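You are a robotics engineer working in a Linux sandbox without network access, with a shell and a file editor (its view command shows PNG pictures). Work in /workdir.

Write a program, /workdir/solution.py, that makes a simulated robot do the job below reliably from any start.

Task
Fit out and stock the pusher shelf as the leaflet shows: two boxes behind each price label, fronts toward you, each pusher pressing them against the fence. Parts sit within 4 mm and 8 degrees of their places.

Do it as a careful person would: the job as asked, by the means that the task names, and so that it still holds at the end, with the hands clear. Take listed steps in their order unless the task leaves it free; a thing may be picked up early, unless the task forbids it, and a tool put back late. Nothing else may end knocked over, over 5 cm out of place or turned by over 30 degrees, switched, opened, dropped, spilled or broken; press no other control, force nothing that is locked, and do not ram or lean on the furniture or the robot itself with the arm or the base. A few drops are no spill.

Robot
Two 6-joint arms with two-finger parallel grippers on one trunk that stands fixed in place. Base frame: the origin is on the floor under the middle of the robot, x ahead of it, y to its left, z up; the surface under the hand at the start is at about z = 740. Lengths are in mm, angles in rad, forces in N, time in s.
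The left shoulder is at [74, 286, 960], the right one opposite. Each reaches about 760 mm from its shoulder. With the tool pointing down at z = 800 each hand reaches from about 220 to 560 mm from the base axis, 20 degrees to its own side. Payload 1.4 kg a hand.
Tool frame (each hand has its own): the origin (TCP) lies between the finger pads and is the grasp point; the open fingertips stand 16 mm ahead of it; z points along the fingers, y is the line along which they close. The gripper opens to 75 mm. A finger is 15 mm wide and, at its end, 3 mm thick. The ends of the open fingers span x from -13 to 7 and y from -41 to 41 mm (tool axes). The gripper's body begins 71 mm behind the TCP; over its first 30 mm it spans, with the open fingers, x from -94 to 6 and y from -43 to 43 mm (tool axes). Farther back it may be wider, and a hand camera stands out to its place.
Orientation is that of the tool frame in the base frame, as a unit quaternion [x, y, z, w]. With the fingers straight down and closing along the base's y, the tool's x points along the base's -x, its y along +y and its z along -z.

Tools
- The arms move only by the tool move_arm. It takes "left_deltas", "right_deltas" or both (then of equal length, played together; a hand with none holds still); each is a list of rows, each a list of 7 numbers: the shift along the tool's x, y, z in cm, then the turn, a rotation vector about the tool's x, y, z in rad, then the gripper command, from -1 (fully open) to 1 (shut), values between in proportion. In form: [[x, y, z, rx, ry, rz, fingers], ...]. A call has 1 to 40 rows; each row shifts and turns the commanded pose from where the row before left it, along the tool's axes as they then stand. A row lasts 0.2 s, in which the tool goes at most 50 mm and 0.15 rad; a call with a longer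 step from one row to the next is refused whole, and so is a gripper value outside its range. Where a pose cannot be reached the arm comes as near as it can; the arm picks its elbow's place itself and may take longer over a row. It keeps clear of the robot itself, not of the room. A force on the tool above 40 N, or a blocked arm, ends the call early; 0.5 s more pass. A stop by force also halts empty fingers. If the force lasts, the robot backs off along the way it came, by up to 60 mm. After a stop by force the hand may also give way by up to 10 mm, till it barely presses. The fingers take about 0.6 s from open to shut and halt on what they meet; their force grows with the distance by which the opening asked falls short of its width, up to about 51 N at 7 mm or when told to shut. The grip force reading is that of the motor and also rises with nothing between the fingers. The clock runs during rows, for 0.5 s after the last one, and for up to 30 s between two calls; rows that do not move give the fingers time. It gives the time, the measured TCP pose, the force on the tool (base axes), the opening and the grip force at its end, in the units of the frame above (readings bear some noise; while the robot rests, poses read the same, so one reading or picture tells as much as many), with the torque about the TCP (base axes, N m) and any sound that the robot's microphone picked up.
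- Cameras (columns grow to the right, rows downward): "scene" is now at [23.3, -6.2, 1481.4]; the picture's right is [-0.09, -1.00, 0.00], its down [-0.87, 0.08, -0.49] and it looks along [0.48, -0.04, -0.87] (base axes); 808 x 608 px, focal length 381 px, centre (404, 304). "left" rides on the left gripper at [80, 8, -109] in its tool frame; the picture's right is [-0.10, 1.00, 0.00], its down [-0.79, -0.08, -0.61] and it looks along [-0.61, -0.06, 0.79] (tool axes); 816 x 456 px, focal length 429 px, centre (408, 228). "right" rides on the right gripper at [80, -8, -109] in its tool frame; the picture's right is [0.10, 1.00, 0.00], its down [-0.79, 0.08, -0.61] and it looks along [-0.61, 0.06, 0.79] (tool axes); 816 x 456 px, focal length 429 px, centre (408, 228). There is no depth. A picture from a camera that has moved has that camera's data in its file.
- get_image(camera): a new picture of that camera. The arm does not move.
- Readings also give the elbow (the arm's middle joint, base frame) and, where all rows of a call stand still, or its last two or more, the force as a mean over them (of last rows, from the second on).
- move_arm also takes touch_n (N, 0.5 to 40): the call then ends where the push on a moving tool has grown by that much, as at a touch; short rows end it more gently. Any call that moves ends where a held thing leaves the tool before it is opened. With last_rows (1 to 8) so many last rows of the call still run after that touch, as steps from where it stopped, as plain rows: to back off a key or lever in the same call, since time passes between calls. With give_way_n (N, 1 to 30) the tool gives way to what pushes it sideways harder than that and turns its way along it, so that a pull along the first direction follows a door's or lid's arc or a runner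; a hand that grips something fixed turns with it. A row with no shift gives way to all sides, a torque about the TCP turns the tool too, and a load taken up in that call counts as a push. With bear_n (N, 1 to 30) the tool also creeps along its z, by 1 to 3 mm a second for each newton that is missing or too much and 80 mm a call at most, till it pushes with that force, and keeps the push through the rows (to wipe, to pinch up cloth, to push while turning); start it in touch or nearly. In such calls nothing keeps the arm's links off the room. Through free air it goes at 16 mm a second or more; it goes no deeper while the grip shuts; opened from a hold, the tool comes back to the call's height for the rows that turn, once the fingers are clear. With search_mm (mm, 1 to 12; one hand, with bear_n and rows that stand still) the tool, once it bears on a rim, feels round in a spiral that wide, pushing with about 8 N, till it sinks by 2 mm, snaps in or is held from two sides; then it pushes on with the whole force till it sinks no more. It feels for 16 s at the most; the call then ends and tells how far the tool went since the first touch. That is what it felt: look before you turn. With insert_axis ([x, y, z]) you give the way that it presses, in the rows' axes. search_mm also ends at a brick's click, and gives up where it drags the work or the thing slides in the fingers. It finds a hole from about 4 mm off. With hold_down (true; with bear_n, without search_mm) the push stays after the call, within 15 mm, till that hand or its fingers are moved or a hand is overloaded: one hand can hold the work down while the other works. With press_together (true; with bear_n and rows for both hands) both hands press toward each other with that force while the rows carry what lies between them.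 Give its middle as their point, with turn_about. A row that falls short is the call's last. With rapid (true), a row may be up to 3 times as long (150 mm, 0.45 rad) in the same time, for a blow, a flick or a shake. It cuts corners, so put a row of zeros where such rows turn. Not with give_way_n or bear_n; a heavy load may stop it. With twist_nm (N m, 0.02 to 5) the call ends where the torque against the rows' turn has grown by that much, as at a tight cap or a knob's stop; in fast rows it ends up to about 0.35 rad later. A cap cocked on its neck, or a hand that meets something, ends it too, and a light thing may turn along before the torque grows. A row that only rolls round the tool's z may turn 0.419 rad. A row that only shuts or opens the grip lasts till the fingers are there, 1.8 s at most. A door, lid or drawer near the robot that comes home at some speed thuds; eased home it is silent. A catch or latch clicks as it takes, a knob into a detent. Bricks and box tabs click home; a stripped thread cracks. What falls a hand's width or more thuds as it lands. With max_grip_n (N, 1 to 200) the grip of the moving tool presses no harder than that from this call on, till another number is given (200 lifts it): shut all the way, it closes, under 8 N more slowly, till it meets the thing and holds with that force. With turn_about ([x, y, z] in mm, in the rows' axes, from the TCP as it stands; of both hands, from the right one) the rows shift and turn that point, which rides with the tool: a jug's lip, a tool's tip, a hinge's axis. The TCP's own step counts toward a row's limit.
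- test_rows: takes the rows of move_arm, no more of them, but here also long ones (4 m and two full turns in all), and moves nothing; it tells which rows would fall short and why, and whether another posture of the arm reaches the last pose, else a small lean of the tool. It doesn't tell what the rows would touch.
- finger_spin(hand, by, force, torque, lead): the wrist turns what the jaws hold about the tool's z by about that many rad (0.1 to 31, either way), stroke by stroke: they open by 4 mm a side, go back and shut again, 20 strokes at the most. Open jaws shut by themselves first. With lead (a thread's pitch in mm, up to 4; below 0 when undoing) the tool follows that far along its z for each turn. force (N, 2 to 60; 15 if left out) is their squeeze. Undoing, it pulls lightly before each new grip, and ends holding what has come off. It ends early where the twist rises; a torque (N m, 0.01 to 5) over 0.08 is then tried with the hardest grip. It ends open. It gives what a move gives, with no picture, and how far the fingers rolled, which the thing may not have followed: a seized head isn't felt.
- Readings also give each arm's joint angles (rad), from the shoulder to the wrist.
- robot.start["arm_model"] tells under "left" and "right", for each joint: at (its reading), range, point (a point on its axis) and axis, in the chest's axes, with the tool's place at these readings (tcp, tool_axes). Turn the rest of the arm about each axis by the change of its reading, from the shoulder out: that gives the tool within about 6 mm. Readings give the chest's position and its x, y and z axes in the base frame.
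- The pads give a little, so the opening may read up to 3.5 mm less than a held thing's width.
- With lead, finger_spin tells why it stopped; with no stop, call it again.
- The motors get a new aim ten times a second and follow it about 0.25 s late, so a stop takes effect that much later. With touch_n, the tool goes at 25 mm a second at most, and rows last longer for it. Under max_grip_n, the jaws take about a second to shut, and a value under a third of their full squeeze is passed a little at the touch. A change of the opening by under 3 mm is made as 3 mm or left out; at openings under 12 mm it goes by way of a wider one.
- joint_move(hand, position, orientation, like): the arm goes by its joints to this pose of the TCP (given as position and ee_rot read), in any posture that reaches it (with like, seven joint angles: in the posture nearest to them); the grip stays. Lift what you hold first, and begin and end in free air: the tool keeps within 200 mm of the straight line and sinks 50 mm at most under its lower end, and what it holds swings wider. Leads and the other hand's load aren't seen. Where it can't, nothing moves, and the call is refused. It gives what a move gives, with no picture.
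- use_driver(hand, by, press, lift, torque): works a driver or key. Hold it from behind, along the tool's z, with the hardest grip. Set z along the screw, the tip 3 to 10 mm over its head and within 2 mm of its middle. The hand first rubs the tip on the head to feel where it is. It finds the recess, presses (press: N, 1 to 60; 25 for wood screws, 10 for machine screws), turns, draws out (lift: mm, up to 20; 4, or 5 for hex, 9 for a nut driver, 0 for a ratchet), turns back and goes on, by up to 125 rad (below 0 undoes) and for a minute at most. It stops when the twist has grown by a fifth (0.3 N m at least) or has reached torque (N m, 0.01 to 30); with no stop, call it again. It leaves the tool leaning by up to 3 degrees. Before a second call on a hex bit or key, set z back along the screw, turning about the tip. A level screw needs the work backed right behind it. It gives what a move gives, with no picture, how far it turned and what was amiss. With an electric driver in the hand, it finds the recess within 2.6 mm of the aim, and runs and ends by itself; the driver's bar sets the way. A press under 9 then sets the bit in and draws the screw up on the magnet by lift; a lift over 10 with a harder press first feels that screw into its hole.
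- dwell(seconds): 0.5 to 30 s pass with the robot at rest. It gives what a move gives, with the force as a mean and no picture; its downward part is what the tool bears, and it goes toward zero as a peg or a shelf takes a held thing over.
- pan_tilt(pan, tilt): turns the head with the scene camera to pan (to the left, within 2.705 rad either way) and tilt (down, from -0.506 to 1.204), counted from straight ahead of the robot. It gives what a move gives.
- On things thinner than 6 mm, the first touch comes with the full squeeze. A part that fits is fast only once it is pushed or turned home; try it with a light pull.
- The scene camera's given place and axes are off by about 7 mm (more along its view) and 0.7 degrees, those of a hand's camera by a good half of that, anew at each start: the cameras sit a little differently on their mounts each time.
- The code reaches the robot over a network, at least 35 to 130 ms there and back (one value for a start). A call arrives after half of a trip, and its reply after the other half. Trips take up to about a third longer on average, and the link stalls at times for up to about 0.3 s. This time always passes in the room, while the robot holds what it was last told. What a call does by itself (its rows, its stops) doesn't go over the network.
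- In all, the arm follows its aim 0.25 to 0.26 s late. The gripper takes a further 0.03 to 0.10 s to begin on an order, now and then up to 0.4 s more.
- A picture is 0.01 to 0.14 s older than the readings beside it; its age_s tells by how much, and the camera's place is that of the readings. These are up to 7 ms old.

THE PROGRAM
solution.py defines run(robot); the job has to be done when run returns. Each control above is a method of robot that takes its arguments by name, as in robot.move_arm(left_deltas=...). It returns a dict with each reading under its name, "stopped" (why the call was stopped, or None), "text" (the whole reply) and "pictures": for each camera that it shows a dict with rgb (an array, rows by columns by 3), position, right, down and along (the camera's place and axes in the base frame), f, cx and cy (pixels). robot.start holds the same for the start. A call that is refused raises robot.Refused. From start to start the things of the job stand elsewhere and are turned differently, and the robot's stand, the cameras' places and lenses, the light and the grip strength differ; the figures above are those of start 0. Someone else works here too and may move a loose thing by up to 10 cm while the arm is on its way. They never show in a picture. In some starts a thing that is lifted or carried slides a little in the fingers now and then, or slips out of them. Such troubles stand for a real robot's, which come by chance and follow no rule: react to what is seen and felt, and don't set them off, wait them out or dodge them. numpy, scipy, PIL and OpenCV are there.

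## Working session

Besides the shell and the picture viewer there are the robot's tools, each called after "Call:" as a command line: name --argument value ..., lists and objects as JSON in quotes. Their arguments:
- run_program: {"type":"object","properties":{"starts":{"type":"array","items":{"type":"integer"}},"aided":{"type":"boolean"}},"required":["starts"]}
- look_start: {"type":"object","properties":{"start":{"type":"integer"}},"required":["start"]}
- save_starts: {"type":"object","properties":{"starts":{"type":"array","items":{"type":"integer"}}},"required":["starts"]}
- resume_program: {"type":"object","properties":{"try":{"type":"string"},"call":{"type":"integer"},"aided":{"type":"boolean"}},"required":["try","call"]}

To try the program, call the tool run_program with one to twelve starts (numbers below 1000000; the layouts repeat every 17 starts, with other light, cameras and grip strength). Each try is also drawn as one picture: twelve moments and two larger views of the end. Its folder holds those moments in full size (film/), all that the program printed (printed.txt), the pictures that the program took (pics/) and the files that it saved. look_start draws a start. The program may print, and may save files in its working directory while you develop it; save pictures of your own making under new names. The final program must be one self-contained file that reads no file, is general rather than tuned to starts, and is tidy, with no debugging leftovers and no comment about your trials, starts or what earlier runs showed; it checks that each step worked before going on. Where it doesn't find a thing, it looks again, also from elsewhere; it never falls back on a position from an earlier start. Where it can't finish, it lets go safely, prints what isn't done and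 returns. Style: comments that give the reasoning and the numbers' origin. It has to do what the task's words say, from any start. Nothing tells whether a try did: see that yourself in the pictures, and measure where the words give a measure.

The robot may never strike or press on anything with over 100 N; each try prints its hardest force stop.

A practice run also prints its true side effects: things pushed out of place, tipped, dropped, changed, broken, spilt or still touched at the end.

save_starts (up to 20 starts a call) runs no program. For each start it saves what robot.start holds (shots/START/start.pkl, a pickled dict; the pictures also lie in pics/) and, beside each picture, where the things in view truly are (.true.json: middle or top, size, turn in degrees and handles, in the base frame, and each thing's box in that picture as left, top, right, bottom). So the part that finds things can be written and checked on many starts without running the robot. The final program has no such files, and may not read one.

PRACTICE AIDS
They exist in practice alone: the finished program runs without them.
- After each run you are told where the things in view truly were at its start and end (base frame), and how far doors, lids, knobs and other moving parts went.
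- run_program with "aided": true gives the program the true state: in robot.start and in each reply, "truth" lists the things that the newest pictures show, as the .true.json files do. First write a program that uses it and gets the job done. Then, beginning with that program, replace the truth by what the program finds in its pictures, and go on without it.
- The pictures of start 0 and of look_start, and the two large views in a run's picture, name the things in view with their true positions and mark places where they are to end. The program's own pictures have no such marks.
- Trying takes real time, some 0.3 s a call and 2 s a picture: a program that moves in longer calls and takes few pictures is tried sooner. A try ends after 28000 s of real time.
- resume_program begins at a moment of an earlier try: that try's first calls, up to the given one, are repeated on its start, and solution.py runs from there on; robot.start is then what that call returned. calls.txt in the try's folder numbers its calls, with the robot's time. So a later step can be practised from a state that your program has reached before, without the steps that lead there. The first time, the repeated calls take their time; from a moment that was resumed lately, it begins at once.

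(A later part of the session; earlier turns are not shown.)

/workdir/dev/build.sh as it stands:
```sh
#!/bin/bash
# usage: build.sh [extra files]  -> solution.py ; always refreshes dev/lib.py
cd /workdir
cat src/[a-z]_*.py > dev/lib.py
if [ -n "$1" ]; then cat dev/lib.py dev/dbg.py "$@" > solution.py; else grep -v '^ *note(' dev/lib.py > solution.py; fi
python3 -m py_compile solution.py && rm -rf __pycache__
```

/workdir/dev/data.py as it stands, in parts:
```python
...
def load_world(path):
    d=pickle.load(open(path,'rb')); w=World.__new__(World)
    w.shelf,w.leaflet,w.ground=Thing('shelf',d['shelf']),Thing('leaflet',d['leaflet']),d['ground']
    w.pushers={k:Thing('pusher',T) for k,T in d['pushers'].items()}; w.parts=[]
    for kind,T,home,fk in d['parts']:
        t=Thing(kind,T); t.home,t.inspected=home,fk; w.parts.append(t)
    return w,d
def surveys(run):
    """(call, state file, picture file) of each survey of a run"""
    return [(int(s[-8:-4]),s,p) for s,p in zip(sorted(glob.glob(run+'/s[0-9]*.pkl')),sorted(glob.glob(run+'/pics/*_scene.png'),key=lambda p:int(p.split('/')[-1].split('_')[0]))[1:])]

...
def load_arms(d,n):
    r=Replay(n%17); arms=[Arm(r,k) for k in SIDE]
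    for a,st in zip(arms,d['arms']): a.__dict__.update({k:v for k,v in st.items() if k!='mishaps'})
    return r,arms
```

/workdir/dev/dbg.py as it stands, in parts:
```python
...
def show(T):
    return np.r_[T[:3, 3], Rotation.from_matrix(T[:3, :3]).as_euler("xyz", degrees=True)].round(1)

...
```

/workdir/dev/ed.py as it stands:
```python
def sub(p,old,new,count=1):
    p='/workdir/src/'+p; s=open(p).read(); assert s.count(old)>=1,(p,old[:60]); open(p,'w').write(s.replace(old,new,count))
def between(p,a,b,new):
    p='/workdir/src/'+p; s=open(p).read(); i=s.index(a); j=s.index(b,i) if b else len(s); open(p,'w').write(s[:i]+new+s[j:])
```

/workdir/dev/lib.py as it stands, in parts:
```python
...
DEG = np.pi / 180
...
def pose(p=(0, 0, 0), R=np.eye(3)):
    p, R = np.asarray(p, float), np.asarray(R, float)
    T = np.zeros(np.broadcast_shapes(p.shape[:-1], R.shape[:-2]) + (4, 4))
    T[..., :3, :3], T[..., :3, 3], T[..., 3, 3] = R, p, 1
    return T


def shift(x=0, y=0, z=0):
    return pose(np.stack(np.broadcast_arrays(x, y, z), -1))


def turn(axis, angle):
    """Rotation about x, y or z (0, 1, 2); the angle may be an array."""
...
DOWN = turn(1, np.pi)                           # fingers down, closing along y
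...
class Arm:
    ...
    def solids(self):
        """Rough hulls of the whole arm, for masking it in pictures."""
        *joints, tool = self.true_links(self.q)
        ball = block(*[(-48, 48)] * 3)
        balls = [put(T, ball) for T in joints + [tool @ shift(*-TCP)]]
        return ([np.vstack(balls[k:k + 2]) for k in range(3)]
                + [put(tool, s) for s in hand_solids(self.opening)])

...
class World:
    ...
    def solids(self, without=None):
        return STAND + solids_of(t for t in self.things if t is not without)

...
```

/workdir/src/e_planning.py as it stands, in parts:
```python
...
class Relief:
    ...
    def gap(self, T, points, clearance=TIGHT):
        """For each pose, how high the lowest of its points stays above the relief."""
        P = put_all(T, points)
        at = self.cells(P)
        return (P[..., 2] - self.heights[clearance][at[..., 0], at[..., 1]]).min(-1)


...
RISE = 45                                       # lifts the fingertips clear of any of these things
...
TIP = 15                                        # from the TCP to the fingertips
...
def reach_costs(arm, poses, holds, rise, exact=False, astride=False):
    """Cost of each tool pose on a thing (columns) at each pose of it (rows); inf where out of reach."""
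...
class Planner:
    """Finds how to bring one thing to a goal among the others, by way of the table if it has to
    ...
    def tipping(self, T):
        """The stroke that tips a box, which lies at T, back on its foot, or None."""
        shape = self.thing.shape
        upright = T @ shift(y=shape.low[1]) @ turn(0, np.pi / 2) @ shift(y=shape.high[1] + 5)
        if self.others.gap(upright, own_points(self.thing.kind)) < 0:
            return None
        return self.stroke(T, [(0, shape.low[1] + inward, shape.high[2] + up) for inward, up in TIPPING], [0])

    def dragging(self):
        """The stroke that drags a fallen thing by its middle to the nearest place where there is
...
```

```bash
cd /workdir; cat > /tmp/e.py <<'EOF'
exec(open('dev/ed.py').read())
E='e_planning.py'
between(E,"        yaw, lean, aside, roll = np.transpose([*itertools","        for k in np.argsort(costs, None)[:np.isfinite(costs).sum()]:\n            if self.others.gap(T @ ways",'''        angles = itertools.product(yaws, range(0, 41, 10), range(-45, 46, 15), (0, 180))
        yaw, lean, aside, roll = np.transpose(list(angles)) * DEG
        hands = turn(2, yaw) @ turn(0, lean) @ turn(1, aside) @ turn(2, roll) @ DOWN @ shift(z=-TIP)
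        ways = pose(path) @ hands[:, None]
        costs = np.array([reach_costs(arm, (T @ ways).reshape(-1, 4, 4), [pose()], RISE).reshape(len(ways), -1).max(1)
                          for arm in self.arms]) + ((lean / DEG - 25) / 15) ** 2 + (aside / DEG / 30) ** 2
''')
EOF
python3 /tmp/e.py; dev/build.sh; python3 dev/lint.py; cat > /tmp/t.py <<'EOF'
exec(open('/workdir/dev/data.py').read())
import time
for run,call in (('041_start8',128),('041_start8',390),('041_start2',179),('041_start10',163)):
    s=[x for x in surveys('runs/'+run) if x[0]>=call-2][1]
    w,d=load_world(s[1]); r,arms=load_arms(d,int(run.split('start')[1]))
    for t in w.parts:
        if t.kind!=t.item:
            p=Planner(arms,t,w.solids(without=t),w.ground); t0=time.time()
            a=p.tipping(t.T); b=p.dragging()
            print(run,s[0],t.kind,show(t.T).round(),bool(a),b and (b[1][-1][:3,3]-b[1][0][:3,3]).round(),round(time.time()-t0,1))
EOF
OMP_NUM_THREADS=1 python3 /tmp/t.py; dev/build.sh dev/log.py
```

```text
never read set()
2263 lines
041_start8 148 fallen tea [619. 280. 740.   0.   0. -24.] True [  0.  56. -24.] 0.1
041_start8 412 fallen rose [461. 530. 740.  -0.  -0. 102.] False [ 40.  40. -24.] 0.0
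041_start8 412 fallen tea [659. 321. 740.  -0.  -0. 157.] True None 0.2
041_start2 200 fallen tea [570. 341. 740.  -0.   0.  98.] False None 0.1
041_start2 200 fallen plaster [ 559.  514.  740.   -0.   -0. -122.] True [ 56.   0. -24.] 0.0
041_start10 205 fallen rose [ 470.  507.  740.   -0.   -0. -165.] True [ 56.   0. -24.] 0.0
```

Call:
run_program --starts '[126,127,128,129,130,131,132,133,134,135,136,137]' --aided true

```text
start 126: the program ran to its end; ended at 1233 s after 809 calls; force stops 0; side effects: none; picture: runs/042_start126/film.png
truly, at the start (base frame, mm): shelf divider middle [576.0, -231.0, 773.0], turned -79.0 degrees; shelf divider middle [571.0, -309.0, 773.0], turned -94.0 degrees; shelf divider middle [472.0, -359.0, 773.0], turned -92.0 degrees; shelf divider middle [530.0, -443.0, 773.0], turned -66.0 degrees; front fence middle [426.0, -33.0, 763.0], turned -92.0 degrees; rose soap box middle [359.0, 276.0, 781.0], turned -76.0 degrees; rose soap box middle [536.0, 297.0, 781.0], turned -83.0 degrees; tea soap box middle [445.0, 286.0, 781.0], turned -80.0 degrees; tea soap box middle [709.0, 312.0, 781.0], turned -117.0 degrees; plaster box middle [399.0, 421.0, 785.0], turned -89.0 degrees; plaster box middle [579.0, 429.0, 785.0], turned -95.0 degrees; price strip middle [337.0, -26.0, 755.0], turned 87.0 degrees; right pusher middle [506.0, -126.0, 788.0], slid to -0.0 (shut 0.0, open 135.0); middle pusher middle [506.0, -26.0, 788.0], slid to -0.0 (shut 0.0, open 135.0); left pusher middle [506.0, 100.0, 788.0], slid to -0.0 (shut 0.0, open 135.0)
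truly, at the end (base frame, mm): shelf divider middle [580.0, -163.0, 783.0], turned -90.0 degrees; shelf divider middle [580.0, -89.0, 783.0], turned -90.0 degrees; shelf divider middle [580.0, 163.0, 783.0], turned 90.0 degrees; shelf divider middle [580.0, 37.0, 783.0], turned -90.0 degrees; front fence middle [487.0, 0.0, 773.0], turned -90.0 degrees; rose soap box middle [510.0, 99.0, 803.0], turned -89.0 degrees; rose soap box middle [572.0, 99.0, 803.0], turned -90.0 degrees; tea soap box middle [532.0, -27.0, 803.0], turned -90.0 degrees; tea soap box middle [709.0, 312.0, 781.0], turned -117.0 degrees; plaster box middle [509.0, -126.0, 807.0], turned -90.0 degrees; plaster box middle [565.0, -124.0, 807.0], turned -90.0 degrees; price strip middle [465.0, 0.0, 765.0], turned -90.0 degrees
truly, parts that move: right pusher slides from 0 (shut) to 135 (open) mm: -0 at the start, -0 to 134.9 on the way, 134.6 at the end; middle pusher slides from 0 (shut) to 135 (open) mm: -0 at the start, -0 to 134.9 on the way, 134.5 at the end; left pusher slides from 0 (shut) to 135 (open) mm: -0 at the start, -0 to 135 on the way, 134.5 at the end
front tea box: the tea has slipped out of the fingers
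back tea box: no tea is within reach
back tea box: no tea is within reach
back tea box: no tea is within reach
back tea box: no tea is within reach
back tea box: no tea is within reach
back tea box: no tea is within reach
back tea box: no tea is within reach
back tea box: no tea is within reach
back tea box: no tea is within reach
back tea box: no tea is within reach
back tea box: no tea is within reach
back tea box: no tea is within reach
Not done: back tea box, release the rose pusher, release the tea pusher, release the plaster pusher
real 1645 cpu 256 calls 809

start 127: the program ran to its end; ended at 1200 s after 858 calls; force stops 0; side effects: none; picture: runs/042_start127/film.png
truly, at the start (base frame, mm): shelf divider middle [410.0, -288.0, 773.0], turned -76.0 degrees; shelf divider middle [415.0, -355.0, 773.0], turned -83.0 degrees; shelf divider middle [385.0, -421.0, 773.0], turned -95.0 degrees; shelf divider middle [524.0, -506.0, 773.0], turned -95.0 degrees; front fence middle [311.0, -70.0, 763.0], turned -95.0 degrees; rose soap box middle [269.0, 175.0, 781.0], turned 18.0 degrees; rose soap box middle [439.0, 220.0, 781.0], turned -82.0 degrees; tea soap box middle [370.0, 235.0, 781.0], turned -88.0 degrees; tea soap box middle [552.0, 225.0, 781.0], turned 29.0 degrees; plaster box middle [297.0, 292.0, 785.0], turned -67.0 degrees; plaster box middle [531.0, 331.0, 785.0], turned 66.0 degrees; price strip middle [263.0, -75.0, 755.0], turned -92.0 degrees; right pusher middle [406.0, -176.0, 788.0], slid to -0.0 (shut 0.0, open 135.0); middle pusher middle [406.0, -76.0, 788.0], slid to -0.0 (shut 0.0, open 135.0); left pusher middle [406.0, 50.0, 788.0], slid to -0.0 (shut 0.0, open 135.0)
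truly, at the end (base frame, mm): shelf divider middle [479.0, -213.0, 783.0], turned -90.0 degrees; shelf divider middle [480.0, -13.0, 783.0], turned -90.0 degrees; shelf divider middle [479.0, -139.0, 783.0], turned -90.0 degrees; shelf divider middle [480.0, 113.0, 783.0], turned -90.0 degrees; front fence middle [386.0, -50.0, 773.0], turned -90.0 degrees; rose soap box middle [409.0, 48.0, 803.0], turned -90.0 degrees; rose soap box middle [452.0, 48.0, 803.0], turned -90.0 degrees; tea soap box middle [451.0, -77.0, 803.0], turned -90.0 degrees; tea soap box middle [409.0, -74.0, 803.0], turned -90.0 degrees; plaster box middle [448.0, -175.0, 807.0], turned -90.0 degrees; plaster box middle [408.0, -176.0, 807.0], turned -90.0 degrees; price strip middle [365.0, -50.0, 765.0], turned -90.0 degrees
truly, parts that move: right pusher slides from 0 (shut) to 135 (open) mm: -0 at the start, -0 to 135 on the way, 72.4 at the end; middle pusher slides from 0 (shut) to 135 (open) mm: -0 at the start, -0 to 134.9 on the way, 76.5 at the end; left pusher slides from 0 (shut) to 135 (open) mm: -0 at the start, -0 to 135 on the way, 76.5 at the end
divider 4: the divider did not meet the end of its seat
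front tea box: stopped in row 4 (left hand): the held thing left the tool; the commanded pose is now the measured one
front tea box: the tea has slipped out of the fingers
The shelf is fitted out and stocked.
real 1519 cpu 205 calls 858

start 128: the program ran to its end; ended at 1371 s after 889 calls; force stops 0; side effects: none; picture: runs/042_start128/film.png
truly, at the start (base frame, mm): shelf divider middle [435.0, -228.0, 773.0], turned -98.0 degrees; shelf divider middle [441.0, -289.0, 773.0], turned -91.0 degrees; shelf divider middle [342.0, -354.0, 773.0], turned -99.0 degrees; shelf divider middle [450.0, -465.0, 773.0], turned -122.0 degrees; front fence middle [316.0, -29.0, 763.0], turned -90.0 degrees; rose soap box middle [271.0, 301.0, 781.0], turned -94.0 degrees; rose soap box middle [443.0, 293.0, 781.0], turned 120.0 degrees; tea soap box middle [346.0, 292.0, 781.0], turned 94.0 degrees; tea soap box middle [600.0, 311.0, 781.0], turned -75.0 degrees; plaster box middle [290.0, 445.0, 785.0], turned -90.0 degrees; plaster box middle [571.0, 448.0, 785.0], turned -55.0 degrees; price strip middle [239.0, -61.0, 755.0], turned 86.0 degrees; right pusher middle [406.0, -126.0, 788.0], slid to -0.0 (shut 0.0, open 135.0); middle pusher middle [406.0, -26.0, 788.0], slid to -0.0 (shut 0.0, open 135.0); left pusher middle [406.0, 100.0, 788.0], slid to -0.0 (shut 0.0, open 135.0)
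truly, at the end (base frame, mm): shelf divider middle [479.0, -163.0, 783.0], turned -90.0 degrees; shelf divider middle [480.0, -89.0, 783.0], turned -90.0 degrees; shelf divider middle [481.0, 163.0, 783.0], turned 90.0 degrees; shelf divider middle [480.0, 37.0, 783.0], turned -90.0 degrees; front fence middle [386.0, 0.0, 773.0], turned -90.0 degrees; rose soap box middle [410.0, 100.0, 803.0], turned -90.0 degrees; rose soap box middle [452.0, 97.0, 803.0], turned -90.0 degrees; tea soap box middle [409.0, -29.0, 803.0], turned -90.0 degrees; tea soap box middle [452.0, -27.0, 803.0], turned -90.0 degrees; plaster box middle [408.0, -127.0, 807.0], turned -90.0 degrees; plaster box middle [448.0, -124.0, 807.0], turned -90.0 degrees; price strip middle [365.0, 0.0, 765.0], turned -90.0 degrees
truly, parts that move: right pusher slides from 0 (shut) to 135 (open) mm: -0 at the start, -0 to 134.9 on the way, 72.4 at the end; middle pusher slides from 0 (shut) to 135 (open) mm: -0 at the start, -0 to 135 on the way, 76.5 at the end; left pusher slides from 0 (shut) to 135 (open) mm: -0 at the start, -0 to 134.9 on the way, 76.5 at the end
divider 1: the fingers met something
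The shelf is fitted out and stocked.
real 1758 cpu 287 calls 889

start 129: the program ran to its end; ended at 1206 s after 850 calls; force stops 0; side effects: none; picture: runs/042_start129/film.png
truly, at the start (base frame, mm): shelf divider middle [469.0, -314.0, 773.0], turned -94.0 degrees; shelf divider middle [527.0, -397.0, 773.0], turned -72.0 degrees; shelf divider middle [494.0, -476.0, 773.0], turned -88.0 degrees; shelf divider middle [559.0, -563.0, 773.0], turned -70.0 degrees; front fence middle [406.0, -99.0, 763.0], turned -82.0 degrees; rose soap box middle [378.0, 149.0, 781.0], turned -106.0 degrees; rose soap box middle [552.0, 197.0, 781.0], turned -80.0 degrees; tea soap box middle [469.0, 182.0, 781.0], turned -94.0 degrees; tea soap box middle [651.0, 233.0, 781.0], turned 94.0 degrees; plaster box middle [469.0, 351.0, 785.0], turned 169.0 degrees; plaster box middle [562.0, 340.0, 785.0], turned -98.0 degrees; price strip middle [325.0, -217.0, 755.0], turned 88.0 degrees; right pusher middle [506.0, -226.0, 788.0], slid to -0.0 (shut 0.0, open 135.0); middle pusher middle [506.0, -126.0, 788.0], slid to -0.0 (shut 0.0, open 135.0); left pusher middle [506.0, 0.0, 788.0], slid to -0.0 (shut 0.0, open 135.0)
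truly, at the end (base frame, mm): shelf divider middle [580.0, -189.0, 783.0], turned -90.0 degrees; shelf divider middle [580.0, 63.0, 783.0], turned -90.0 degrees; shelf divider middle [580.0, -63.0, 783.0], turned -90.0 degrees; shelf divider middle [579.0, -263.0, 783.0], turned -90.0 degrees; front fence middle [486.0, -100.0, 773.0], turned -90.0 degrees; rose soap box middle [518.0, -1.0, 803.0], turned -92.0 degrees; rose soap box middle [606.0, 2.0, 803.0], turned -91.0 degrees; tea soap box middle [509.0, -126.0, 803.0], turned -90.0 degrees; tea soap box middle [552.0, -128.0, 803.0], turned -90.0 degrees; plaster box middle [508.0, -228.0, 807.0], turned -90.0 degrees; plaster box middle [548.0, -226.0, 807.0], turned -90.0 degrees; price strip middle [465.0, -100.0, 765.0], turned -90.0 degrees
truly, parts that move: right pusher slides from 0 (shut) to 135 (open) mm: -0 at the start, -0 to 134.6 on the way, 72.4 at the end; middle pusher slides from 0 (shut) to 135 (open) mm: -0 at the start, -0 to 135 on the way, 76.5 at the end; left pusher slides from 0 (shut) to 135 (open) mm: -0 at the start, -0 to 135 on the way, 134.5 at the end
release the rose pusher: the pusher is out of reach
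release the rose pusher: the pusher is out of reach
release the rose pusher: the pusher is out of reach
release the rose pusher: the pusher is out of reach
release the rose pusher: the pusher is out of reach
release the rose pusher: the pusher is out of reach
release the rose pusher: the pusher is out of reach
release the rose pusher: the pusher is out of reach
release the rose pusher: the pusher is out of reach
release the rose pusher: the pusher is out of reach
release the rose pusher: the pusher is out of reach
release the rose pusher: the pusher is out of reach
Not done: release the rose pusher
real 1629 cpu 241 calls 850

start 130: the program ran to its end; ended at 1996 s after 1333 calls; force stops 0; side effects: none; picture: runs/042_start130/film.png
truly, at the start (base frame, mm): shelf divider middle [460.0, -208.0, 773.0], turned -92.0 degrees; shelf divider middle [495.0, -247.0, 773.0], turned -93.0 degrees; shelf divider middle [451.0, -305.0, 773.0], turned -102.0 degrees; shelf divider middle [505.0, -381.0, 773.0], turned -99.0 degrees; front fence middle [407.0, 22.0, 763.0], turned -85.0 degrees; rose soap box middle [364.0, 312.0, 781.0], turned -105.0 degrees; rose soap box middle [548.0, 319.0, 781.0], turned -96.0 degrees; tea soap box middle [455.0, 322.0, 781.0], turned -75.0 degrees; tea soap box middle [668.0, 318.0, 781.0], turned -13.0 degrees; plaster box middle [365.0, 475.0, 785.0], turned -60.0 degrees; plaster box middle [534.0, 455.0, 785.0], turned -63.0 degrees; price strip middle [332.0, 39.0, 755.0], turned -91.0 degrees; right pusher middle [506.0, -76.0, 788.0], slid to -0.0 (shut 0.0, open 135.0); left pusher middle [506.0, 150.0, 788.0], slid to -0.0 (shut 0.0, open 135.0); middle pusher middle [506.0, 24.0, 788.0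], slid to -0.0 (shut 0.0, open 135.0)
truly, at the end (base frame, mm): shelf divider middle [579.0, -116.0, 784.0], turned -90.0 degrees; shelf divider middle [580.0, 88.0, 783.0], turned 90.0 degrees; shelf divider middle [581.0, 213.0, 783.0], turned 90.0 degrees; shelf divider middle [580.0, -39.0, 783.0], turned -90.0 degrees; front fence middle [485.0, 50.0, 773.0], turned -90.0 degrees; rose soap box middle [551.0, 151.0, 803.0], turned -90.0 degrees; rose soap box middle [509.0, 153.0, 804.0], turned -90.0 degrees; tea soap box middle [509.0, 28.0, 805.0], turned -90.0 degrees; tea soap box middle [551.0, 28.0, 804.0], turned -90.0 degrees; plaster box middle [503.0, -74.0, 811.0], turned -90.0 degrees; plaster box middle [538.0, -86.0, 838.0], turned -76.0 degrees; price strip middle [465.0, 49.0, 765.0], turned -90.0 degrees
truly, parts that move: right pusher slides from 0 (shut) to 135 (open) mm: -0 at the start, -0 to 135 on the way, 72.3 at the end; left pusher slides from 0 (shut) to 135 (open) mm: -0 at the start, -0 to 134.6 on the way, 76.5 at the end; middle pusher slides from 0 (shut) to 135 (open) mm: -0 at the start, -0 to 135 on the way, 76.5 at the end
back tea box: the fingers met something
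release the tea pusher: the pusher is still locked
release the plaster pusher: the boxes have not moved up to the fence
release the plaster pusher: the boxes have not moved up to the fence
release the plaster pusher: the boxes have not moved up to the fence
release the plaster pusher: the boxes have not moved up to the fence
release the plaster pusher: the boxes have not moved up to the fence
release the plaster pusher: the boxes have not moved up to the fence
release the plaster pusher: the boxes have not moved up to the fence
release the plaster pusher: the boxes have not moved up to the fence
release the plaster pusher: the boxes have not moved up to the fence
release the plaster pusher: the boxes have not moved up to the fence
release the plaster pusher: the boxes have not moved up to the fence
release the plaster pusher: the boxes have not moved up to the fence
Not done: release the plaster pusher
real 2060 cpu 393 calls 1333

start 131: the program ran to its end; ended at 1248 s after 819 calls; force stops 0; side effects: none; picture: runs/042_start131/film.png
truly, at the start (base frame, mm): shelf divider middle [379.0, -240.0, 773.0], turned -78.0 degrees; shelf divider middle [392.0, -305.0, 773.0], turned -83.0 degrees; shelf divider middle [460.0, -363.0, 773.0], turned -88.0 degrees; shelf divider middle [344.0, -434.0, 773.0], turned -76.0 degrees; front fence middle [319.0, 3.0, 763.0], turned -90.0 degrees; rose soap box middle [262.0, 284.0, 781.0], turned -72.0 degrees; rose soap box middle [444.0, 269.0, 781.0], turned -84.0 degrees; tea soap box middle [368.0, 297.0, 781.0], turned -97.0 degrees; tea soap box middle [560.0, 371.0, 781.0], turned 115.0 degrees; plaster box middle [295.0, 451.0, 785.0], turned -110.0 degrees; plaster box middle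 [394.0, 449.0, 785.0], turned 26.0 degrees; price strip middle [260.0, 17.0, 755.0], turned 79.0 degrees; right pusher middle [406.0, -126.0, 788.0], slid to -0.0 (shut 0.0, open 135.0); left pusher middle [406.0, 100.0, 788.0], slid to -0.0 (shut 0.0, open 135.0); middle pusher middle [406.0, -26.0, 788.0], slid to -0.0 (shut 0.0, open 135.0); leaflet middle [760.0, 63.0, 873.0], turned -71.0 degrees
truly, at the end (base frame, mm): shelf divider middle [480.0, -163.0, 783.0], turned -90.0 degrees; shelf divider middle [480.0, -89.0, 783.0], turned -90.0 degrees; shelf divider middle [480.0, 37.0, 783.0], turned -90.0 degrees; shelf divider middle [480.0, 163.0, 783.0], turned 90.0 degrees; front fence middle [386.0, -1.0, 773.0], turned -90.0 degrees; rose soap box middle [451.0, 97.0, 803.0], turned -90.0 degrees; rose soap box middle [409.0, 99.0, 803.0], turned -90.0 degrees; tea soap box middle [452.0, -27.0, 803.0], turned -90.0 degrees; tea soap box middle [409.0, -25.0, 803.0], turned -90.0 degrees; plaster box middle [448.0, -127.0, 807.0], turned -90.0 degrees; plaster box middle [408.0, -124.0, 807.0], turned -90.0 degrees; price strip middle [365.0, 0.0, 765.0], turned -90.0 degrees
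truly, parts that move: right pusher slides from 0 (shut) to 135 (open) mm: -0 at the start, -0 to 135 on the way, 72.4 at the end; left pusher slides from 0 (shut) to 135 (open) mm: -0 at the start, -0 to 134.9 on the way, 76.5 at the end; middle pusher slides from 0 (shut) to 135 (open) mm: -0 at the start, -0 to 135 on the way, 76.5 at the end
The shelf is fitted out and stocked.
real 1633 cpu 257 calls 819

start 132: the program ran to its end; ended at 1069 s after 759 calls; force stops 0; side effects: none; picture: runs/042_start132/film.png
truly, at the start (base frame, mm): shelf divider middle [423.0, -276.0, 773.0], turned -84.0 degrees; shelf divider middle [413.0, -325.0, 773.0], turned -92.0 degrees; shelf divider middle [421.0, -410.0, 773.0], turned -105.0 degrees; shelf divider middle [252.0, -491.0, 773.0], turned -92.0 degrees; front fence middle [265.0, -46.0, 763.0], turned -88.0 degrees; rose soap box middle [252.0, 217.0, 781.0], turned -92.0 degrees; rose soap box middle [384.0, 210.0, 781.0], turned -91.0 degrees; tea soap box middle [323.0, 230.0, 781.0], turned -92.0 degrees; tea soap box middle [498.0, 257.0, 781.0], turned 2.0 degrees; plaster box middle [210.0, 339.0, 785.0], turned -85.0 degrees; plaster box middle [282.0, 387.0, 785.0], turned -115.0 degrees; price strip middle [222.0, -129.0, 755.0], turned -88.0 degrees; right pusher middle [356.0, -176.0, 788.0], slid to -0.0 (shut 0.0, open 135.0); middle pusher middle [356.0, -76.0, 788.0], slid to -0.0 (shut 0.0, open 135.0); left pusher middle [356.0, 50.0, 788.0], slid to -0.0 (shut 0.0, open 135.0); leaflet middle [688.0, -49.0, 873.0], turned -93.0 degrees
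truly, at the end (base frame, mm): shelf divider middle [429.0, -213.0, 783.0], turned -90.0 degrees; shelf divider middle [430.0, -13.0, 783.0], turned -90.0 degrees; shelf divider middle [430.0, 113.0, 783.0], turned -90.0 degrees; shelf divider middle [429.0, -139.0, 783.0], turned -90.0 degrees; front fence middle [336.0, -50.0, 773.0], turned -90.0 degrees; rose soap box middle [359.0, 49.0, 803.0], turned -90.0 degrees; rose soap box middle [402.0, 48.0, 803.0], turned -90.0 degrees; tea soap box middle [401.0, -77.0, 803.0], turned -90.0 degrees; tea soap box middle [359.0, -79.0, 803.0], turned -90.0 degrees; plaster box middle [398.0, -178.0, 807.0], turned -90.0 degrees; plaster box middle [358.0, -176.0, 807.0], turned -90.0 degrees; price strip middle [315.0, -50.0, 765.0], turned -90.0 degrees
truly, parts that move: right pusher slides from 0 (shut) to 135 (open) mm: -0 at the start, -0 to 135 on the way, 72.4 at the end; middle pusher slides from 0 (shut) to 135 (open) mm: -0 at the start, -0 to 134.9 on the way, 76.5 at the end; left pusher slides from 0 (shut) to 135 (open) mm: -0 at the start, -0 to 135 on the way, 76.5 at the end
The shelf is fitted out and stocked.
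real 1399 cpu 192 calls 759

start 133: the program ran to its end; ended at 1372 s after 896 calls; force stops 0; side effects: none; picture: runs/042_start133/film.png
truly, at the start (base frame, mm): shelf divider middle [436.0, -138.0, 773.0], turned -87.0 degrees; shelf divider middle [428.0, -197.0, 773.0], turned -76.0 degrees; shelf divider middle [395.0, -262.0, 773.0], turned -94.0 degrees; shelf divider middle [448.0, -340.0, 773.0], turned -114.0 degrees; front fence middle [367.0, 89.0, 763.0], turned -94.0 degrees; rose soap box middle [356.0, 361.0, 781.0], turned -95.0 degrees; rose soap box middle [497.0, 391.0, 781.0], turned -86.0 degrees; tea soap box middle [420.0, 367.0, 781.0], turned -90.0 degrees; tea soap box middle [663.0, 441.0, 781.0], turned 104.0 degrees; plaster box middle [420.0, 527.0, 785.0], turned 150.0 degrees; plaster box middle [519.0, 520.0, 785.0], turned -117.0 degrees; price strip middle [286.0, 44.0, 755.0], turned 91.0 degrees; right pusher middle [456.0, -26.0, 788.0], slid to -0.0 (shut 0.0, open 135.0); middle pusher middle [456.0, 74.0, 788.0], slid to -0.0 (shut 0.0, open 135.0); left pusher middle [456.0, 200.0, 788.0], slid to -0.0 (shut 0.0, open 135.0)
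truly, at the end (base frame, mm): shelf divider middle [530.0, 263.0, 783.0], turned -90.0 degrees; shelf divider middle [530.0, -64.0, 783.0], turned -90.0 degrees; shelf divider middle [531.0, 137.0, 783.0], turned 90.0 degrees; shelf divider middle [530.0, 11.0, 783.0], turned -90.0 degrees; front fence middle [436.0, 100.0, 773.0], turned -90.0 degrees; rose soap box middle [502.0, 199.0, 803.0], turned -90.0 degrees; rose soap box middle [460.0, 200.0, 803.0], turned -90.0 degrees; tea soap box middle [459.0, 74.0, 803.0], turned -90.0 degrees; tea soap box middle [501.0, 72.0, 803.0], turned -90.0 degrees; plaster box middle [458.0, -27.0, 807.0], turned -90.0 degrees; plaster box middle [498.0, -29.0, 807.0], turned -90.0 degrees; price strip middle [415.0, 99.0, 765.0], turned -90.0 degrees
truly, parts that move: right pusher slides from 0 (shut) to 135 (open) mm: -0 at the start, -0 to 135 on the way, 72.4 at the end; middle pusher slides from 0 (shut) to 135 (open) mm: -0 at the start, -0 to 134.9 on the way, 76.5 at the end; left pusher slides from 0 (shut) to 135 (open) mm: -0 at the start, -0 to 135 on the way, 76.5 at the end
release the rose pusher: the pusher is still locked
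The shelf is fitted out and stocked.
real 1785 cpu 313 calls 896

start 134: the program ran to its end; ended at 1411 s after 949 calls; force stops 0; side effects: none; picture: runs/042_start134/film.png
truly, at the start (base frame, mm): shelf divider middle [444.0, -190.0, 773.0], turned -85.0 degrees; shelf divider middle [494.0, -260.0, 773.0], turned -94.0 degrees; shelf divider middle [338.0, -315.0, 773.0], turned -89.0 degrees; shelf divider middle [311.0, -392.0, 773.0], turned -99.0 degrees; front fence middle [313.0, 114.0, 763.0], turned -90.0 degrees; rose soap box middle [247.0, 232.0, 781.0], turned -92.0 degrees; rose soap box middle [472.0, 341.0, 781.0], turned -84.0 degrees; tea soap box middle [376.0, 320.0, 781.0], turned 103.0 degrees; tea soap box middle [558.0, 330.0, 781.0], turned -67.0 degrees; plaster box middle [322.0, 474.0, 785.0], turned 159.0 degrees; plaster box middle [483.0, 505.0, 785.0], turned -101.0 degrees; price strip middle [267.0, -121.0, 755.0], turned 87.0 degrees; right pusher middle [406.0, -76.0, 788.0], slid to -0.0 (shut 0.0, open 135.0); left pusher middle [406.0, 150.0, 788.0], slid to -0.0 (shut 0.0, open 135.0); middle pusher middle [406.0, 24.0, 788.0], slid to -0.0 (shut 0.0, open 135.0)
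truly, at the end (base frame, mm): shelf divider middle [480.0, -39.0, 783.0], turned -90.0 degrees; shelf divider middle [480.0, 87.0, 783.0], turned -90.0 degrees; shelf divider middle [480.0, 213.0, 783.0], turned 90.0 degrees; shelf divider middle [479.0, -113.0, 783.0], turned -90.0 degrees; front fence middle [386.0, 49.0, 773.0], turned -90.0 degrees; rose soap box middle [452.0, 148.0, 803.0], turned -90.0 degrees; rose soap box middle [409.0, 149.0, 803.0], turned -90.0 degrees; tea soap box middle [409.0, 24.0, 803.0], turned -90.0 degrees; tea soap box middle [451.0, 21.0, 803.0], turned -90.0 degrees; plaster box middle [408.0, -79.0, 807.0], turned -90.0 degrees; plaster box middle [448.0, -77.0, 807.0], turned -90.0 degrees; price strip middle [365.0, 50.0, 765.0], turned -90.0 degrees
truly, parts that move: right pusher slides from 0 (shut) to 135 (open) mm: -0 at the start, -0 to 135 on the way, 72.4 at the end; left pusher slides from 0 (shut) to 135 (open) mm: -0 at the start, -0 to 135 on the way, 76.5 at the end; middle pusher slides from 0 (shut) to 135 (open) mm: -0 at the start, -0 to 135 on the way, 76.5 at the end
divider 2: the divider has swung round in the fingers
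back tea box: the tea is not where it was
back rose box: the rose has swung round in the fingers
The shelf is fitted out and stocked.
real 1774 cpu 284 calls 949

start 135: the program ran to its end; ended at 1338 s after 950 calls; force stops 0; side effects: none; picture: runs/042_start135/film.png
truly, at the start (base frame, mm): shelf divider middle [576.0, -256.0, 773.0], turned -91.0 degrees; shelf divider middle [556.0, -300.0, 773.0], turned -90.0 degrees; shelf divider middle [523.0, -355.0, 773.0], turned -105.0 degrees; shelf divider middle [577.0, -470.0, 773.0], turned -98.0 degrees; front fence middle [422.0, 17.0, 763.0], turned -90.0 degrees; rose soap box middle [372.0, 252.0, 781.0], turned -86.0 degrees; rose soap box middle [540.0, 315.0, 781.0], turned -89.0 degrees; tea soap box middle [459.0, 282.0, 781.0], turned 66.0 degrees; tea soap box middle [715.0, 287.0, 781.0], turned 87.0 degrees; plaster box middle [460.0, 452.0, 785.0], turned -124.0 degrees; plaster box middle [619.0, 385.0, 785.0], turned -122.0 degrees; price strip middle [362.0, -164.0, 755.0], turned -80.0 degrees
truly, at the end (base frame, mm): shelf divider middle [580.0, -163.0, 783.0], turned -90.0 degrees; shelf divider middle [580.0, -89.0, 783.0], turned -90.0 degrees; shelf divider middle [580.0, 163.0, 783.0], turned 90.0 degrees; shelf divider middle [580.0, 37.0, 783.0], turned -90.0 degrees; front fence middle [486.0, -1.0, 773.0], turned -90.0 degrees; rose soap box middle [510.0, 100.0, 803.0], turned -90.0 degrees; rose soap box middle [552.0, 99.0, 803.0], turned -90.0 degrees; tea soap box middle [510.0, -28.0, 803.0], turned -90.0 degrees; tea soap box middle [551.0, -27.0, 803.0], turned -90.0 degrees; plaster box middle [508.0, -129.0, 807.0], turned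 -90.0 degrees; plaster box middle [548.0, -125.0, 807.0], turned -90.0 degrees; price strip middle [465.0, 0.0, 765.0], turned -90.0 degrees
truly, parts that move: left pusher slides from 0 (shut) to 135 (open) mm: -0 at the start, -0 to 134.9 on the way, 76.5 at the end; middle pusher slides from 0 (shut) to 135 (open) mm: -0 at the start, -0 to 135 on the way, 76.5 at the end; right pusher slides from 0 (shut) to 135 (open) mm: -0 at the start, -0 to 135 on the way, 72.4 at the end
price strip: the strip has slipped out of the fingers
back tea box: the fingers met something
The shelf is fitted out and stocked.
real 1722 cpu 264 calls 950

start 136: the program ran to its end; ended at 1208 s after 817 calls; force stops 0; side effects: none; picture: runs/042_start136/film.png
truly, at the start (base frame, mm): shelf divider middle [461.0, -290.0, 773.0], turned -95.0 degrees; shelf divider middle [360.0, -353.0, 773.0], turned -80.0 degrees; shelf divider middle [430.0, -412.0, 773.0], turned -87.0 degrees; shelf divider middle [427.0, -508.0, 773.0], turned -80.0 degrees; front fence middle [381.0, -72.0, 763.0], turned -89.0 degrees; rose soap box middle [302.0, 168.0, 781.0], turned -88.0 degrees; rose soap box middle [491.0, 240.0, 781.0], turned -101.0 degrees; tea soap box middle [377.0, 250.0, 781.0], turned -82.0 degrees; tea soap box middle [641.0, 254.0, 781.0], turned 92.0 degrees; plaster box middle [431.0, 363.0, 785.0], turned -84.0 degrees; plaster box middle [555.0, 397.0, 785.0], turned -116.0 degrees; price strip middle [314.0, -143.0, 755.0], turned -95.0 degrees; right pusher middle [456.0, -176.0, 788.0], slid to -0.0 (shut 0.0, open 135.0); middle pusher middle [456.0, -76.0, 788.0], slid to -0.0 (shut 0.0, open 135.0); left pusher middle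 [456.0, 50.0, 788.0], slid to -0.0 (shut 0.0, open 135.0)
truly, at the end (base frame, mm): shelf divider middle [530.0, -13.0, 783.0], turned -90.0 degrees; shelf divider middle [529.0, -213.0, 783.0], turned -90.0 degrees; shelf divider middle [530.0, -139.0, 783.0], turned -90.0 degrees; shelf divider middle [530.0, 113.0, 783.0], turned -90.0 degrees; front fence middle [436.0, -50.0, 773.0], turned -90.0 degrees; rose soap box middle [459.0, 51.0, 803.0], turned -90.0 degrees; rose soap box middle [501.0, 48.0, 803.0], turned -90.0 degrees; tea soap box middle [459.0, -74.0, 803.0], turned -90.0 degrees; tea soap box middle [501.0, -75.0, 803.0], turned -90.0 degrees; plaster box middle [458.0, -176.0, 807.0], turned -90.0 degrees; plaster box middle [498.0, -176.0, 807.0], turned -90.0 degrees; price strip middle [415.0, -50.0, 765.0], turned -90.0 degrees
truly, parts that move: right pusher slides from 0 (shut) to 135 (open) mm: -0 at the start, -0 to 135 on the way, 72.4 at the end; middle pusher slides from 0 (shut) to 135 (open) mm: -0 at the start, -0 to 134.6 on the way, 76.5 at the end; left pusher slides from 0 (shut) to 135 (open) mm: -0 at the start, -0 to 134.9 on the way, 76.5 at the end
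The shelf is fitted out and stocked.
real 1548 cpu 220 calls 817

start 137: the program ran to its end; ended at 1345 s after 901 calls; force stops 0; side effects: none; picture: runs/042_start137/film.png
truly, at the start (base frame, mm): shelf divider middle [525.0, -135.0, 773.0], turned -105.0 degrees; shelf divider middle [586.0, -219.0, 773.0], turned -88.0 degrees; shelf divider middle [408.0, -242.0, 773.0], turned -68.0 degrees; shelf divider middle [585.0, -344.0, 773.0], turned -90.0 degrees; front fence middle [392.0, 151.0, 763.0], turned -87.0 degrees; rose soap box middle [369.0, 401.0, 781.0], turned -62.0 degrees; rose soap box middle [562.0, 401.0, 781.0], turned -89.0 degrees; tea soap box middle [470.0, 364.0, 781.0], turned -80.0 degrees; tea soap box middle [662.0, 416.0, 781.0], turned -60.0 degrees; plaster box middle [446.0, 546.0, 785.0], turned -114.0 degrees; plaster box middle [567.0, 565.0, 785.0], turned -87.0 degrees; price strip middle [334.0, 14.0, 755.0], turned 87.0 degrees; right pusher middle [506.0, -26.0, 788.0], slid to -0.0 (shut 0.0, open 135.0); middle pusher middle [506.0, 74.0, 788.0], slid to -0.0 (shut 0.0, open 135.0); left pusher middle [506.0, 200.0, 788.0], slid to -0.0 (shut 0.0, open 135.0)
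truly, at the end (base frame, mm): shelf divider middle [581.0, 263.0, 783.0], turned -90.0 degrees; shelf divider middle [580.0, -63.0, 783.0], turned -90.0 degrees; shelf divider middle [580.0, 136.0, 783.0], turned 90.0 degrees; shelf divider middle [580.0, 11.0, 783.0], turned -90.0 degrees; front fence middle [486.0, 100.0, 773.0], turned -90.0 degrees; rose soap box middle [510.0, 201.0, 803.0], turned -90.0 degrees; rose soap box middle [552.0, 197.0, 803.0], turned -90.0 degrees; tea soap box middle [509.0, 74.0, 803.0], turned -90.0 degrees; tea soap box middle [552.0, 74.0, 803.0], turned -90.0 degrees; plaster box middle [508.0, -25.0, 807.0], turned -90.0 degrees; plaster box middle [548.0, -25.0, 807.0], turned -90.0 degrees; price strip middle [465.0, 100.0, 765.0], turned -90.0 degrees
truly, parts that move: right pusher slides from 0 (shut) to 135 (open) mm: -0 at the start, -0 to 134.9 on the way, 72.4 at the end; middle pusher slides from 0 (shut) to 135 (open) mm: -0 at the start, -0 to 134.6 on the way, 76.5 at the end; left pusher slides from 0 (shut) to 135 (open) mm: -0 at the start, -0 to 135 on the way, 76.5 at the end
The shelf is fitted out and stocked.
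real 1635 cpu 242 calls 901
```

```bash
cd /workdir; grep -E "STEP|leg|placed|down|SAID" runs/042_start129/log.txt | tail -42 | cut -c1-210 | head -34; echo; grep -E "STEP|leg|placed|down|SAID|shove|released|TILT" runs/042_start130/log.txt | sed -n '/back tea/,$p' | cut -c1-210 | head -50
```

```text
[472 699] down [-1.31  2.    0.67 -1.31  1.78  0.82]
[476 704] placed [-1.13  1.48 -0.25  0.54 -0.03 -0.1 ]
[479 710] STEP front plaster box
[479 710] leg left plaster [477.3 354.9 740.   -0.   -0.  168.6] [  0.   0.  74. 180.  10.  -0.] 0 relay [389.7   2.4 740.    0.    0.  135. ]
[513 755] STEP front plaster box
[513 755] leg right plaster [391.1   4.1 740.    0.   -0.  134.9] [  0.   0.  74. 180.   0.  -0.] 0 goal [ 520.3 -224.3  762.     0.     0.   -90. ]
[550 803] down [-0.16  0.92 -0.5  -0.16  0.83 -0.75]
[554 808] placed [ 1.4  -0.32 -0.35 -0.15  0.11 -0.4 ]
[557 814] STEP front rose box
[557 814] leg left rose [ 386.4  151.2  740.     0.     0.  -106.1] [  0.   0.  66. 180.  30. 180.] 0 goal [527.1   1.7 763.5   4.    0.  -90. ]
[598 860] down [-0.81  2.95  1.29 -0.81  2.63  1.81]
[602 865] placed [ 0.93  3.73  0.05 -1.19 -0.03 -0.75]
[605 871] STEP back tea box
[605 871] leg left tea [659.3 234.9 740.   -0.   -0.   93.9] [  0.   0.  77. 180.  10.  -0.] 20 relay [367.7 -37.6 740.    0.    0.   90. ]
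[640 917] STEP back tea box
[640 917] leg right tea [368.1 -39.7 740.   -0.   -0.   89.3] [  0.   0.  66. 180.   0. 180.] 0 goal [ 594.9 -124.3  764.9    8.     0.   -90. ]
[677 968] down [ 0.62 -0.46 -1.02  0.62 -0.22 -1.43]
[681 974] placed [ 1.88 15.29 -0.37 -0.22  0.08 -0.36]
[684 979] STEP back plaster box
[684 979] leg left plaster [570.9 343.  740.    0.    0.  -98.2] [  0.   0.  74. 180.   0. 180.] 0 relay [389.7  42.4 740.    0.    0.  -45. ]
[715 1021] STEP back plaster box
[715 1021] leg right plaster [391.2  42.9 740.    0.    0.  -44.9] [  0.   0.  74. 180.   0. 180.] 0 goal [ 584.7 -224.3  763.4    4.     0.   -90. ]
[751 1063] down [-0.49  1.05 -1.11 -0.49  1.13 -0.82]
[755 1068] placed [-0.87  1.66 -0.35 -0.43  0.18 -0.23]
[758 1073] STEP back rose box
[758 1073] leg left rose [560.2 198.5 740.    0.    0.  -79.5] [  0.   0.  66. 180.  50. 180.] 0 goal [618.    1.7 766.4  12.    0.  -90. ]
[794 1117] down [-3.24 -1.81 -2.74 -3.24 -2.3  -2.45]
[798 1124] placed [ 2.81 32.73 -0.82  0.29  0.42  0.06]
[801 1131] STEP release the rose pusher
[802 1131] STEP release the rose pusher
[803 1131] STEP release the rose pusher
[804 1131] STEP release the rose pusher
[805 1131] STEP release the rose pusher
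[806 1131] STEP release the tea pusher

[655 1013] STEP back tea box
[655 1013] leg left tea [677.6 324.9 740.    0.   -0.  -12.8] [  0.   0.  66. 180.  30. 180.] 0 goal [595.1  30.9 764.9   8.    0.  -90. ]
[684 1046] STEP back tea box
[684 1046] leg left tea [678.8 329.  740.    0.   -0.  -13.4] [  0.   0.  66. 180.  50. 180.] 0 goal [588.9  30.9 762.    0.    0.  -90. ]
[734 1109] down [-5.47  1.01  0.37 -5.47  0.86  0.57]
[738 1116] placed [ 4.95  1.29 -1.19 -0.25  0.17 -0.11]
[742 1123] STEP back plaster box
[742 1123] leg left plaster [544.2 464.5 740.    0.    0.  -62.8] [  0.   0.  74. 180.  10. 180.] 0 relay [374.9 -35.9 740.    0.    0.  -67.5]
[783 1180] STEP back plaster box
[783 1180] leg right plaster [375.1 -36.8 740.    0.    0.  -67.3] [ 12.   0.  74. 180. -30. 180.] 0 goal [586.2 -69.1 763.4   4.    0.  -90. ]
[836 1245] down [10.13  9.81  3.56 10.18 11.78  2.  ]
[840 1252] placed [ 9.57 20.96 -0.   -0.   -0.   -0.  ]
[845 1261] TILTED {'name': 'shelf divider', 'centre': [580.0, -116.0, 784.0], 'size': [16.0, 163.0, 66.0], 'yaw': -90.0, 'tilt': 6, 'foot_top_z': [750.0, 817.0]}
[845 1261] TILTED {'name': 'shelf divider', 'centre': [580.0, -37.0, 783.0], 'size': [16.0, 163.0, 66.0], 'yaw': -90.0, 'tilt': 4, 'foot_top_z': [750.0, 817.0]}
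[845 1261] TILTED {'name': 'plaster box', 'centre': [558.0, -87.0, 832.0], 'size': [66.0, 40.0, 90.0], 'yaw': -90.0, 'tilt': 42, 'foot_top_z': [776.0, 887.0]}
[845 1261] STEP back rose box
[845 1261] leg left rose [ 373.3  319.3  740.     0.     0.  -105.8] [  0.   0.  66. 180. -10.  -0.] 0 goal [582.7 156.9 762.    0.    0.  -90. ]
[886 1311] down [ 1.42  1.   -0.96  1.42  1.08 -1.14]
[890 1317] placed [-0.75  1.4   0.32 -0.06 -0.18 -0.06]
[893 1323] TILTED {'name': 'shelf divider', 'centre': [580.0, -116.0, 784.0], 'size': [16.0, 163.0, 66.0], 'yaw': -90.0, 'tilt': 6, 'foot_top_z': [750.0, 817.0]}
[893 1323] TILTED {'name': 'shelf divider', 'centre': [580.0, -37.0, 783.0], 'size': [16.0, 163.0, 66.0], 'yaw': -90.0, 'tilt': 4, 'foot_top_z': [750.0, 817.0]}
[893 1323] TILTED {'name': 'plaster box', 'centre': [558.0, -87.0, 832.0], 'size': [66.0, 40.0, 90.0], 'yaw': -90.0, 'tilt': 42, 'foot_top_z': [776.0, 887.0]}
[893 1323] STEP release the rose pusher
[902 1341] shove left [ 2.62 -1.36  6.99]
[903 1342] shove left [12.24 -3.25 12.32]
[904 1343] shove left [-12.55   2.01 -10.79]
[908 1350] TILTED {'name': 'shelf divider', 'centre': [580.0, -116.0, 784.0], 'size': [16.0, 163.0, 66.0], 'yaw': -90.0, 'tilt': 6, 'foot_top_z': [750.0, 817.0]}
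[908 1350] TILTED {'name': 'shelf divider', 'centre': [580.0, -37.0, 783.0], 'size': [16.0, 163.0, 66.0], 'yaw': -90.0, 'tilt': 4, 'foot_top_z': [750.0, 817.0]}
[908 1350] TILTED {'name': 'plaster box', 'centre': [558.0, -87.0, 832.0], 'size': [66.0, 40.0, 90.0], 'yaw': -90.0, 'tilt': 42, 'foot_top_z': [776.0, 887.0]}
[911 1354] released 0.56 93 0.3
[914 1360] TILTED {'name': 'shelf divider', 'centre': [580.0, -116.0, 784.0], 'size': [16.0, 163.0, 66.0], 'yaw': -90.0, 'tilt': 6, 'foot_top_z': [750.0, 817.0]}
[914 1360] TILTED {'name': 'shelf divider', 'centre': [580.0, -37.0, 783.0], 'size': [16.0, 163.0, 66.0], 'yaw': -90.0, 'tilt': 4, 'foot_top_z': [750.0, 817.0]}
[914 1360] TILTED {'name': 'plaster box', 'centre': [558.0, -87.0, 832.0], 'size': [66.0, 40.0, 90.0], 'yaw': -90.0, 'tilt': 42, 'foot_top_z': [776.0, 887.0]}
[914 1360] STEP release the tea pusher
[923 1376] shove left [-1.93  2.25 -9.22]
[927 1383] TILTED {'name': 'shelf divider', 'centre': [580.0, -116.0, 784.0], 'size': [16.0, 163.0, 66.0], 'yaw': -90.0, 'tilt': 6, 'foot_top_z': [750.0, 817.0]}
[927 1383] TILTED {'name': 'shelf divider', 'centre': [580.0, -37.0, 783.0], 'size': [16.0, 163.0, 66.0], 'yaw': -90.0, 'tilt': 4, 'foot_top_z': [750.0, 817.0]}
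[927 1383] TILTED {'name': 'plaster box', 'centre': [558.0, -87.0, 832.0], 'size': [66.0, 40.0, 90.0], 'yaw': -90.0, 'tilt': 42, 'foot_top_z': [776.0, 887.0]}
[928 1383] TILTED {'name': 'shelf divider', 'centre': [580.0, -116.0, 784.0], 'size': [16.0, 163.0, 66.0], 'yaw': -90.0, 'tilt': 6, 'foot_top_z': [750.0, 817.0]}
[928 1383] TILTED {'name': 'shelf divider', 'centre': [580.0, -37.0, 783.0], 'size': [16.0, 163.0, 66.0], 'yaw': -90.0, 'tilt': 4, 'foot_top_z': [750.0, 817.0]}
[928 1383] TILTED {'name': 'plaster box', 'centre': [558.0, -87.0, 832.0], 'size': [66.0, 40.0, 90.0], 'yaw': -90.0, 'tilt': 42, 'foot_top_z': [776.0, 887.0]}
[928 1383] STEP release the tea pusher
[937 1399] shove left [ 6.82 -0.92  7.22]
[938 1400] shove left [-5.17 -0.07 -1.03]
[942 1408] TILTED {'name': 'shelf divider', 'centre': [580.0, -116.0, 784.0], 'size': [16.0, 163.0, 66.0], 'yaw': -90.0, 'tilt': 6, 'foot_top_z': [750.0, 817.0]}
[942 1408] TILTED {'name': 'shelf divider', 'centre': [580.0, -37.0, 783.0], 'size': [16.0, 163.0, 66.0], 'yaw': -90.0, 'tilt': 4, 'foot_top_z': [750.0, 817.0]}
[942 1408] TILTED {'name': 'plaster box', 'centre': [557.0, -87.0, 832.0], 'size': [66.0, 40.0, 90.0], 'yaw': -90.0, 'tilt': 42, 'foot_top_z': [776.0, 887.0]}
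[945 1413] released 0.48 88 0.25
[948 1419] TILTED {'name': 'shelf divider', 'centre': [580.0, -116.0, 784.0], 'size': [16.0, 163.0, 66.0], 'yaw': -90.0, 'tilt': 6, 'foot_top_z': [750.0, 817.0]}
[948 1419] TILTED {'name': 'shelf divider', 'centre': [580.0, -37.0, 783.0], 'size': [16.0, 163.0, 66.0], 'yaw': -90.0, 'tilt': 4, 'foot_top_z': [750.0, 817.0]}
```

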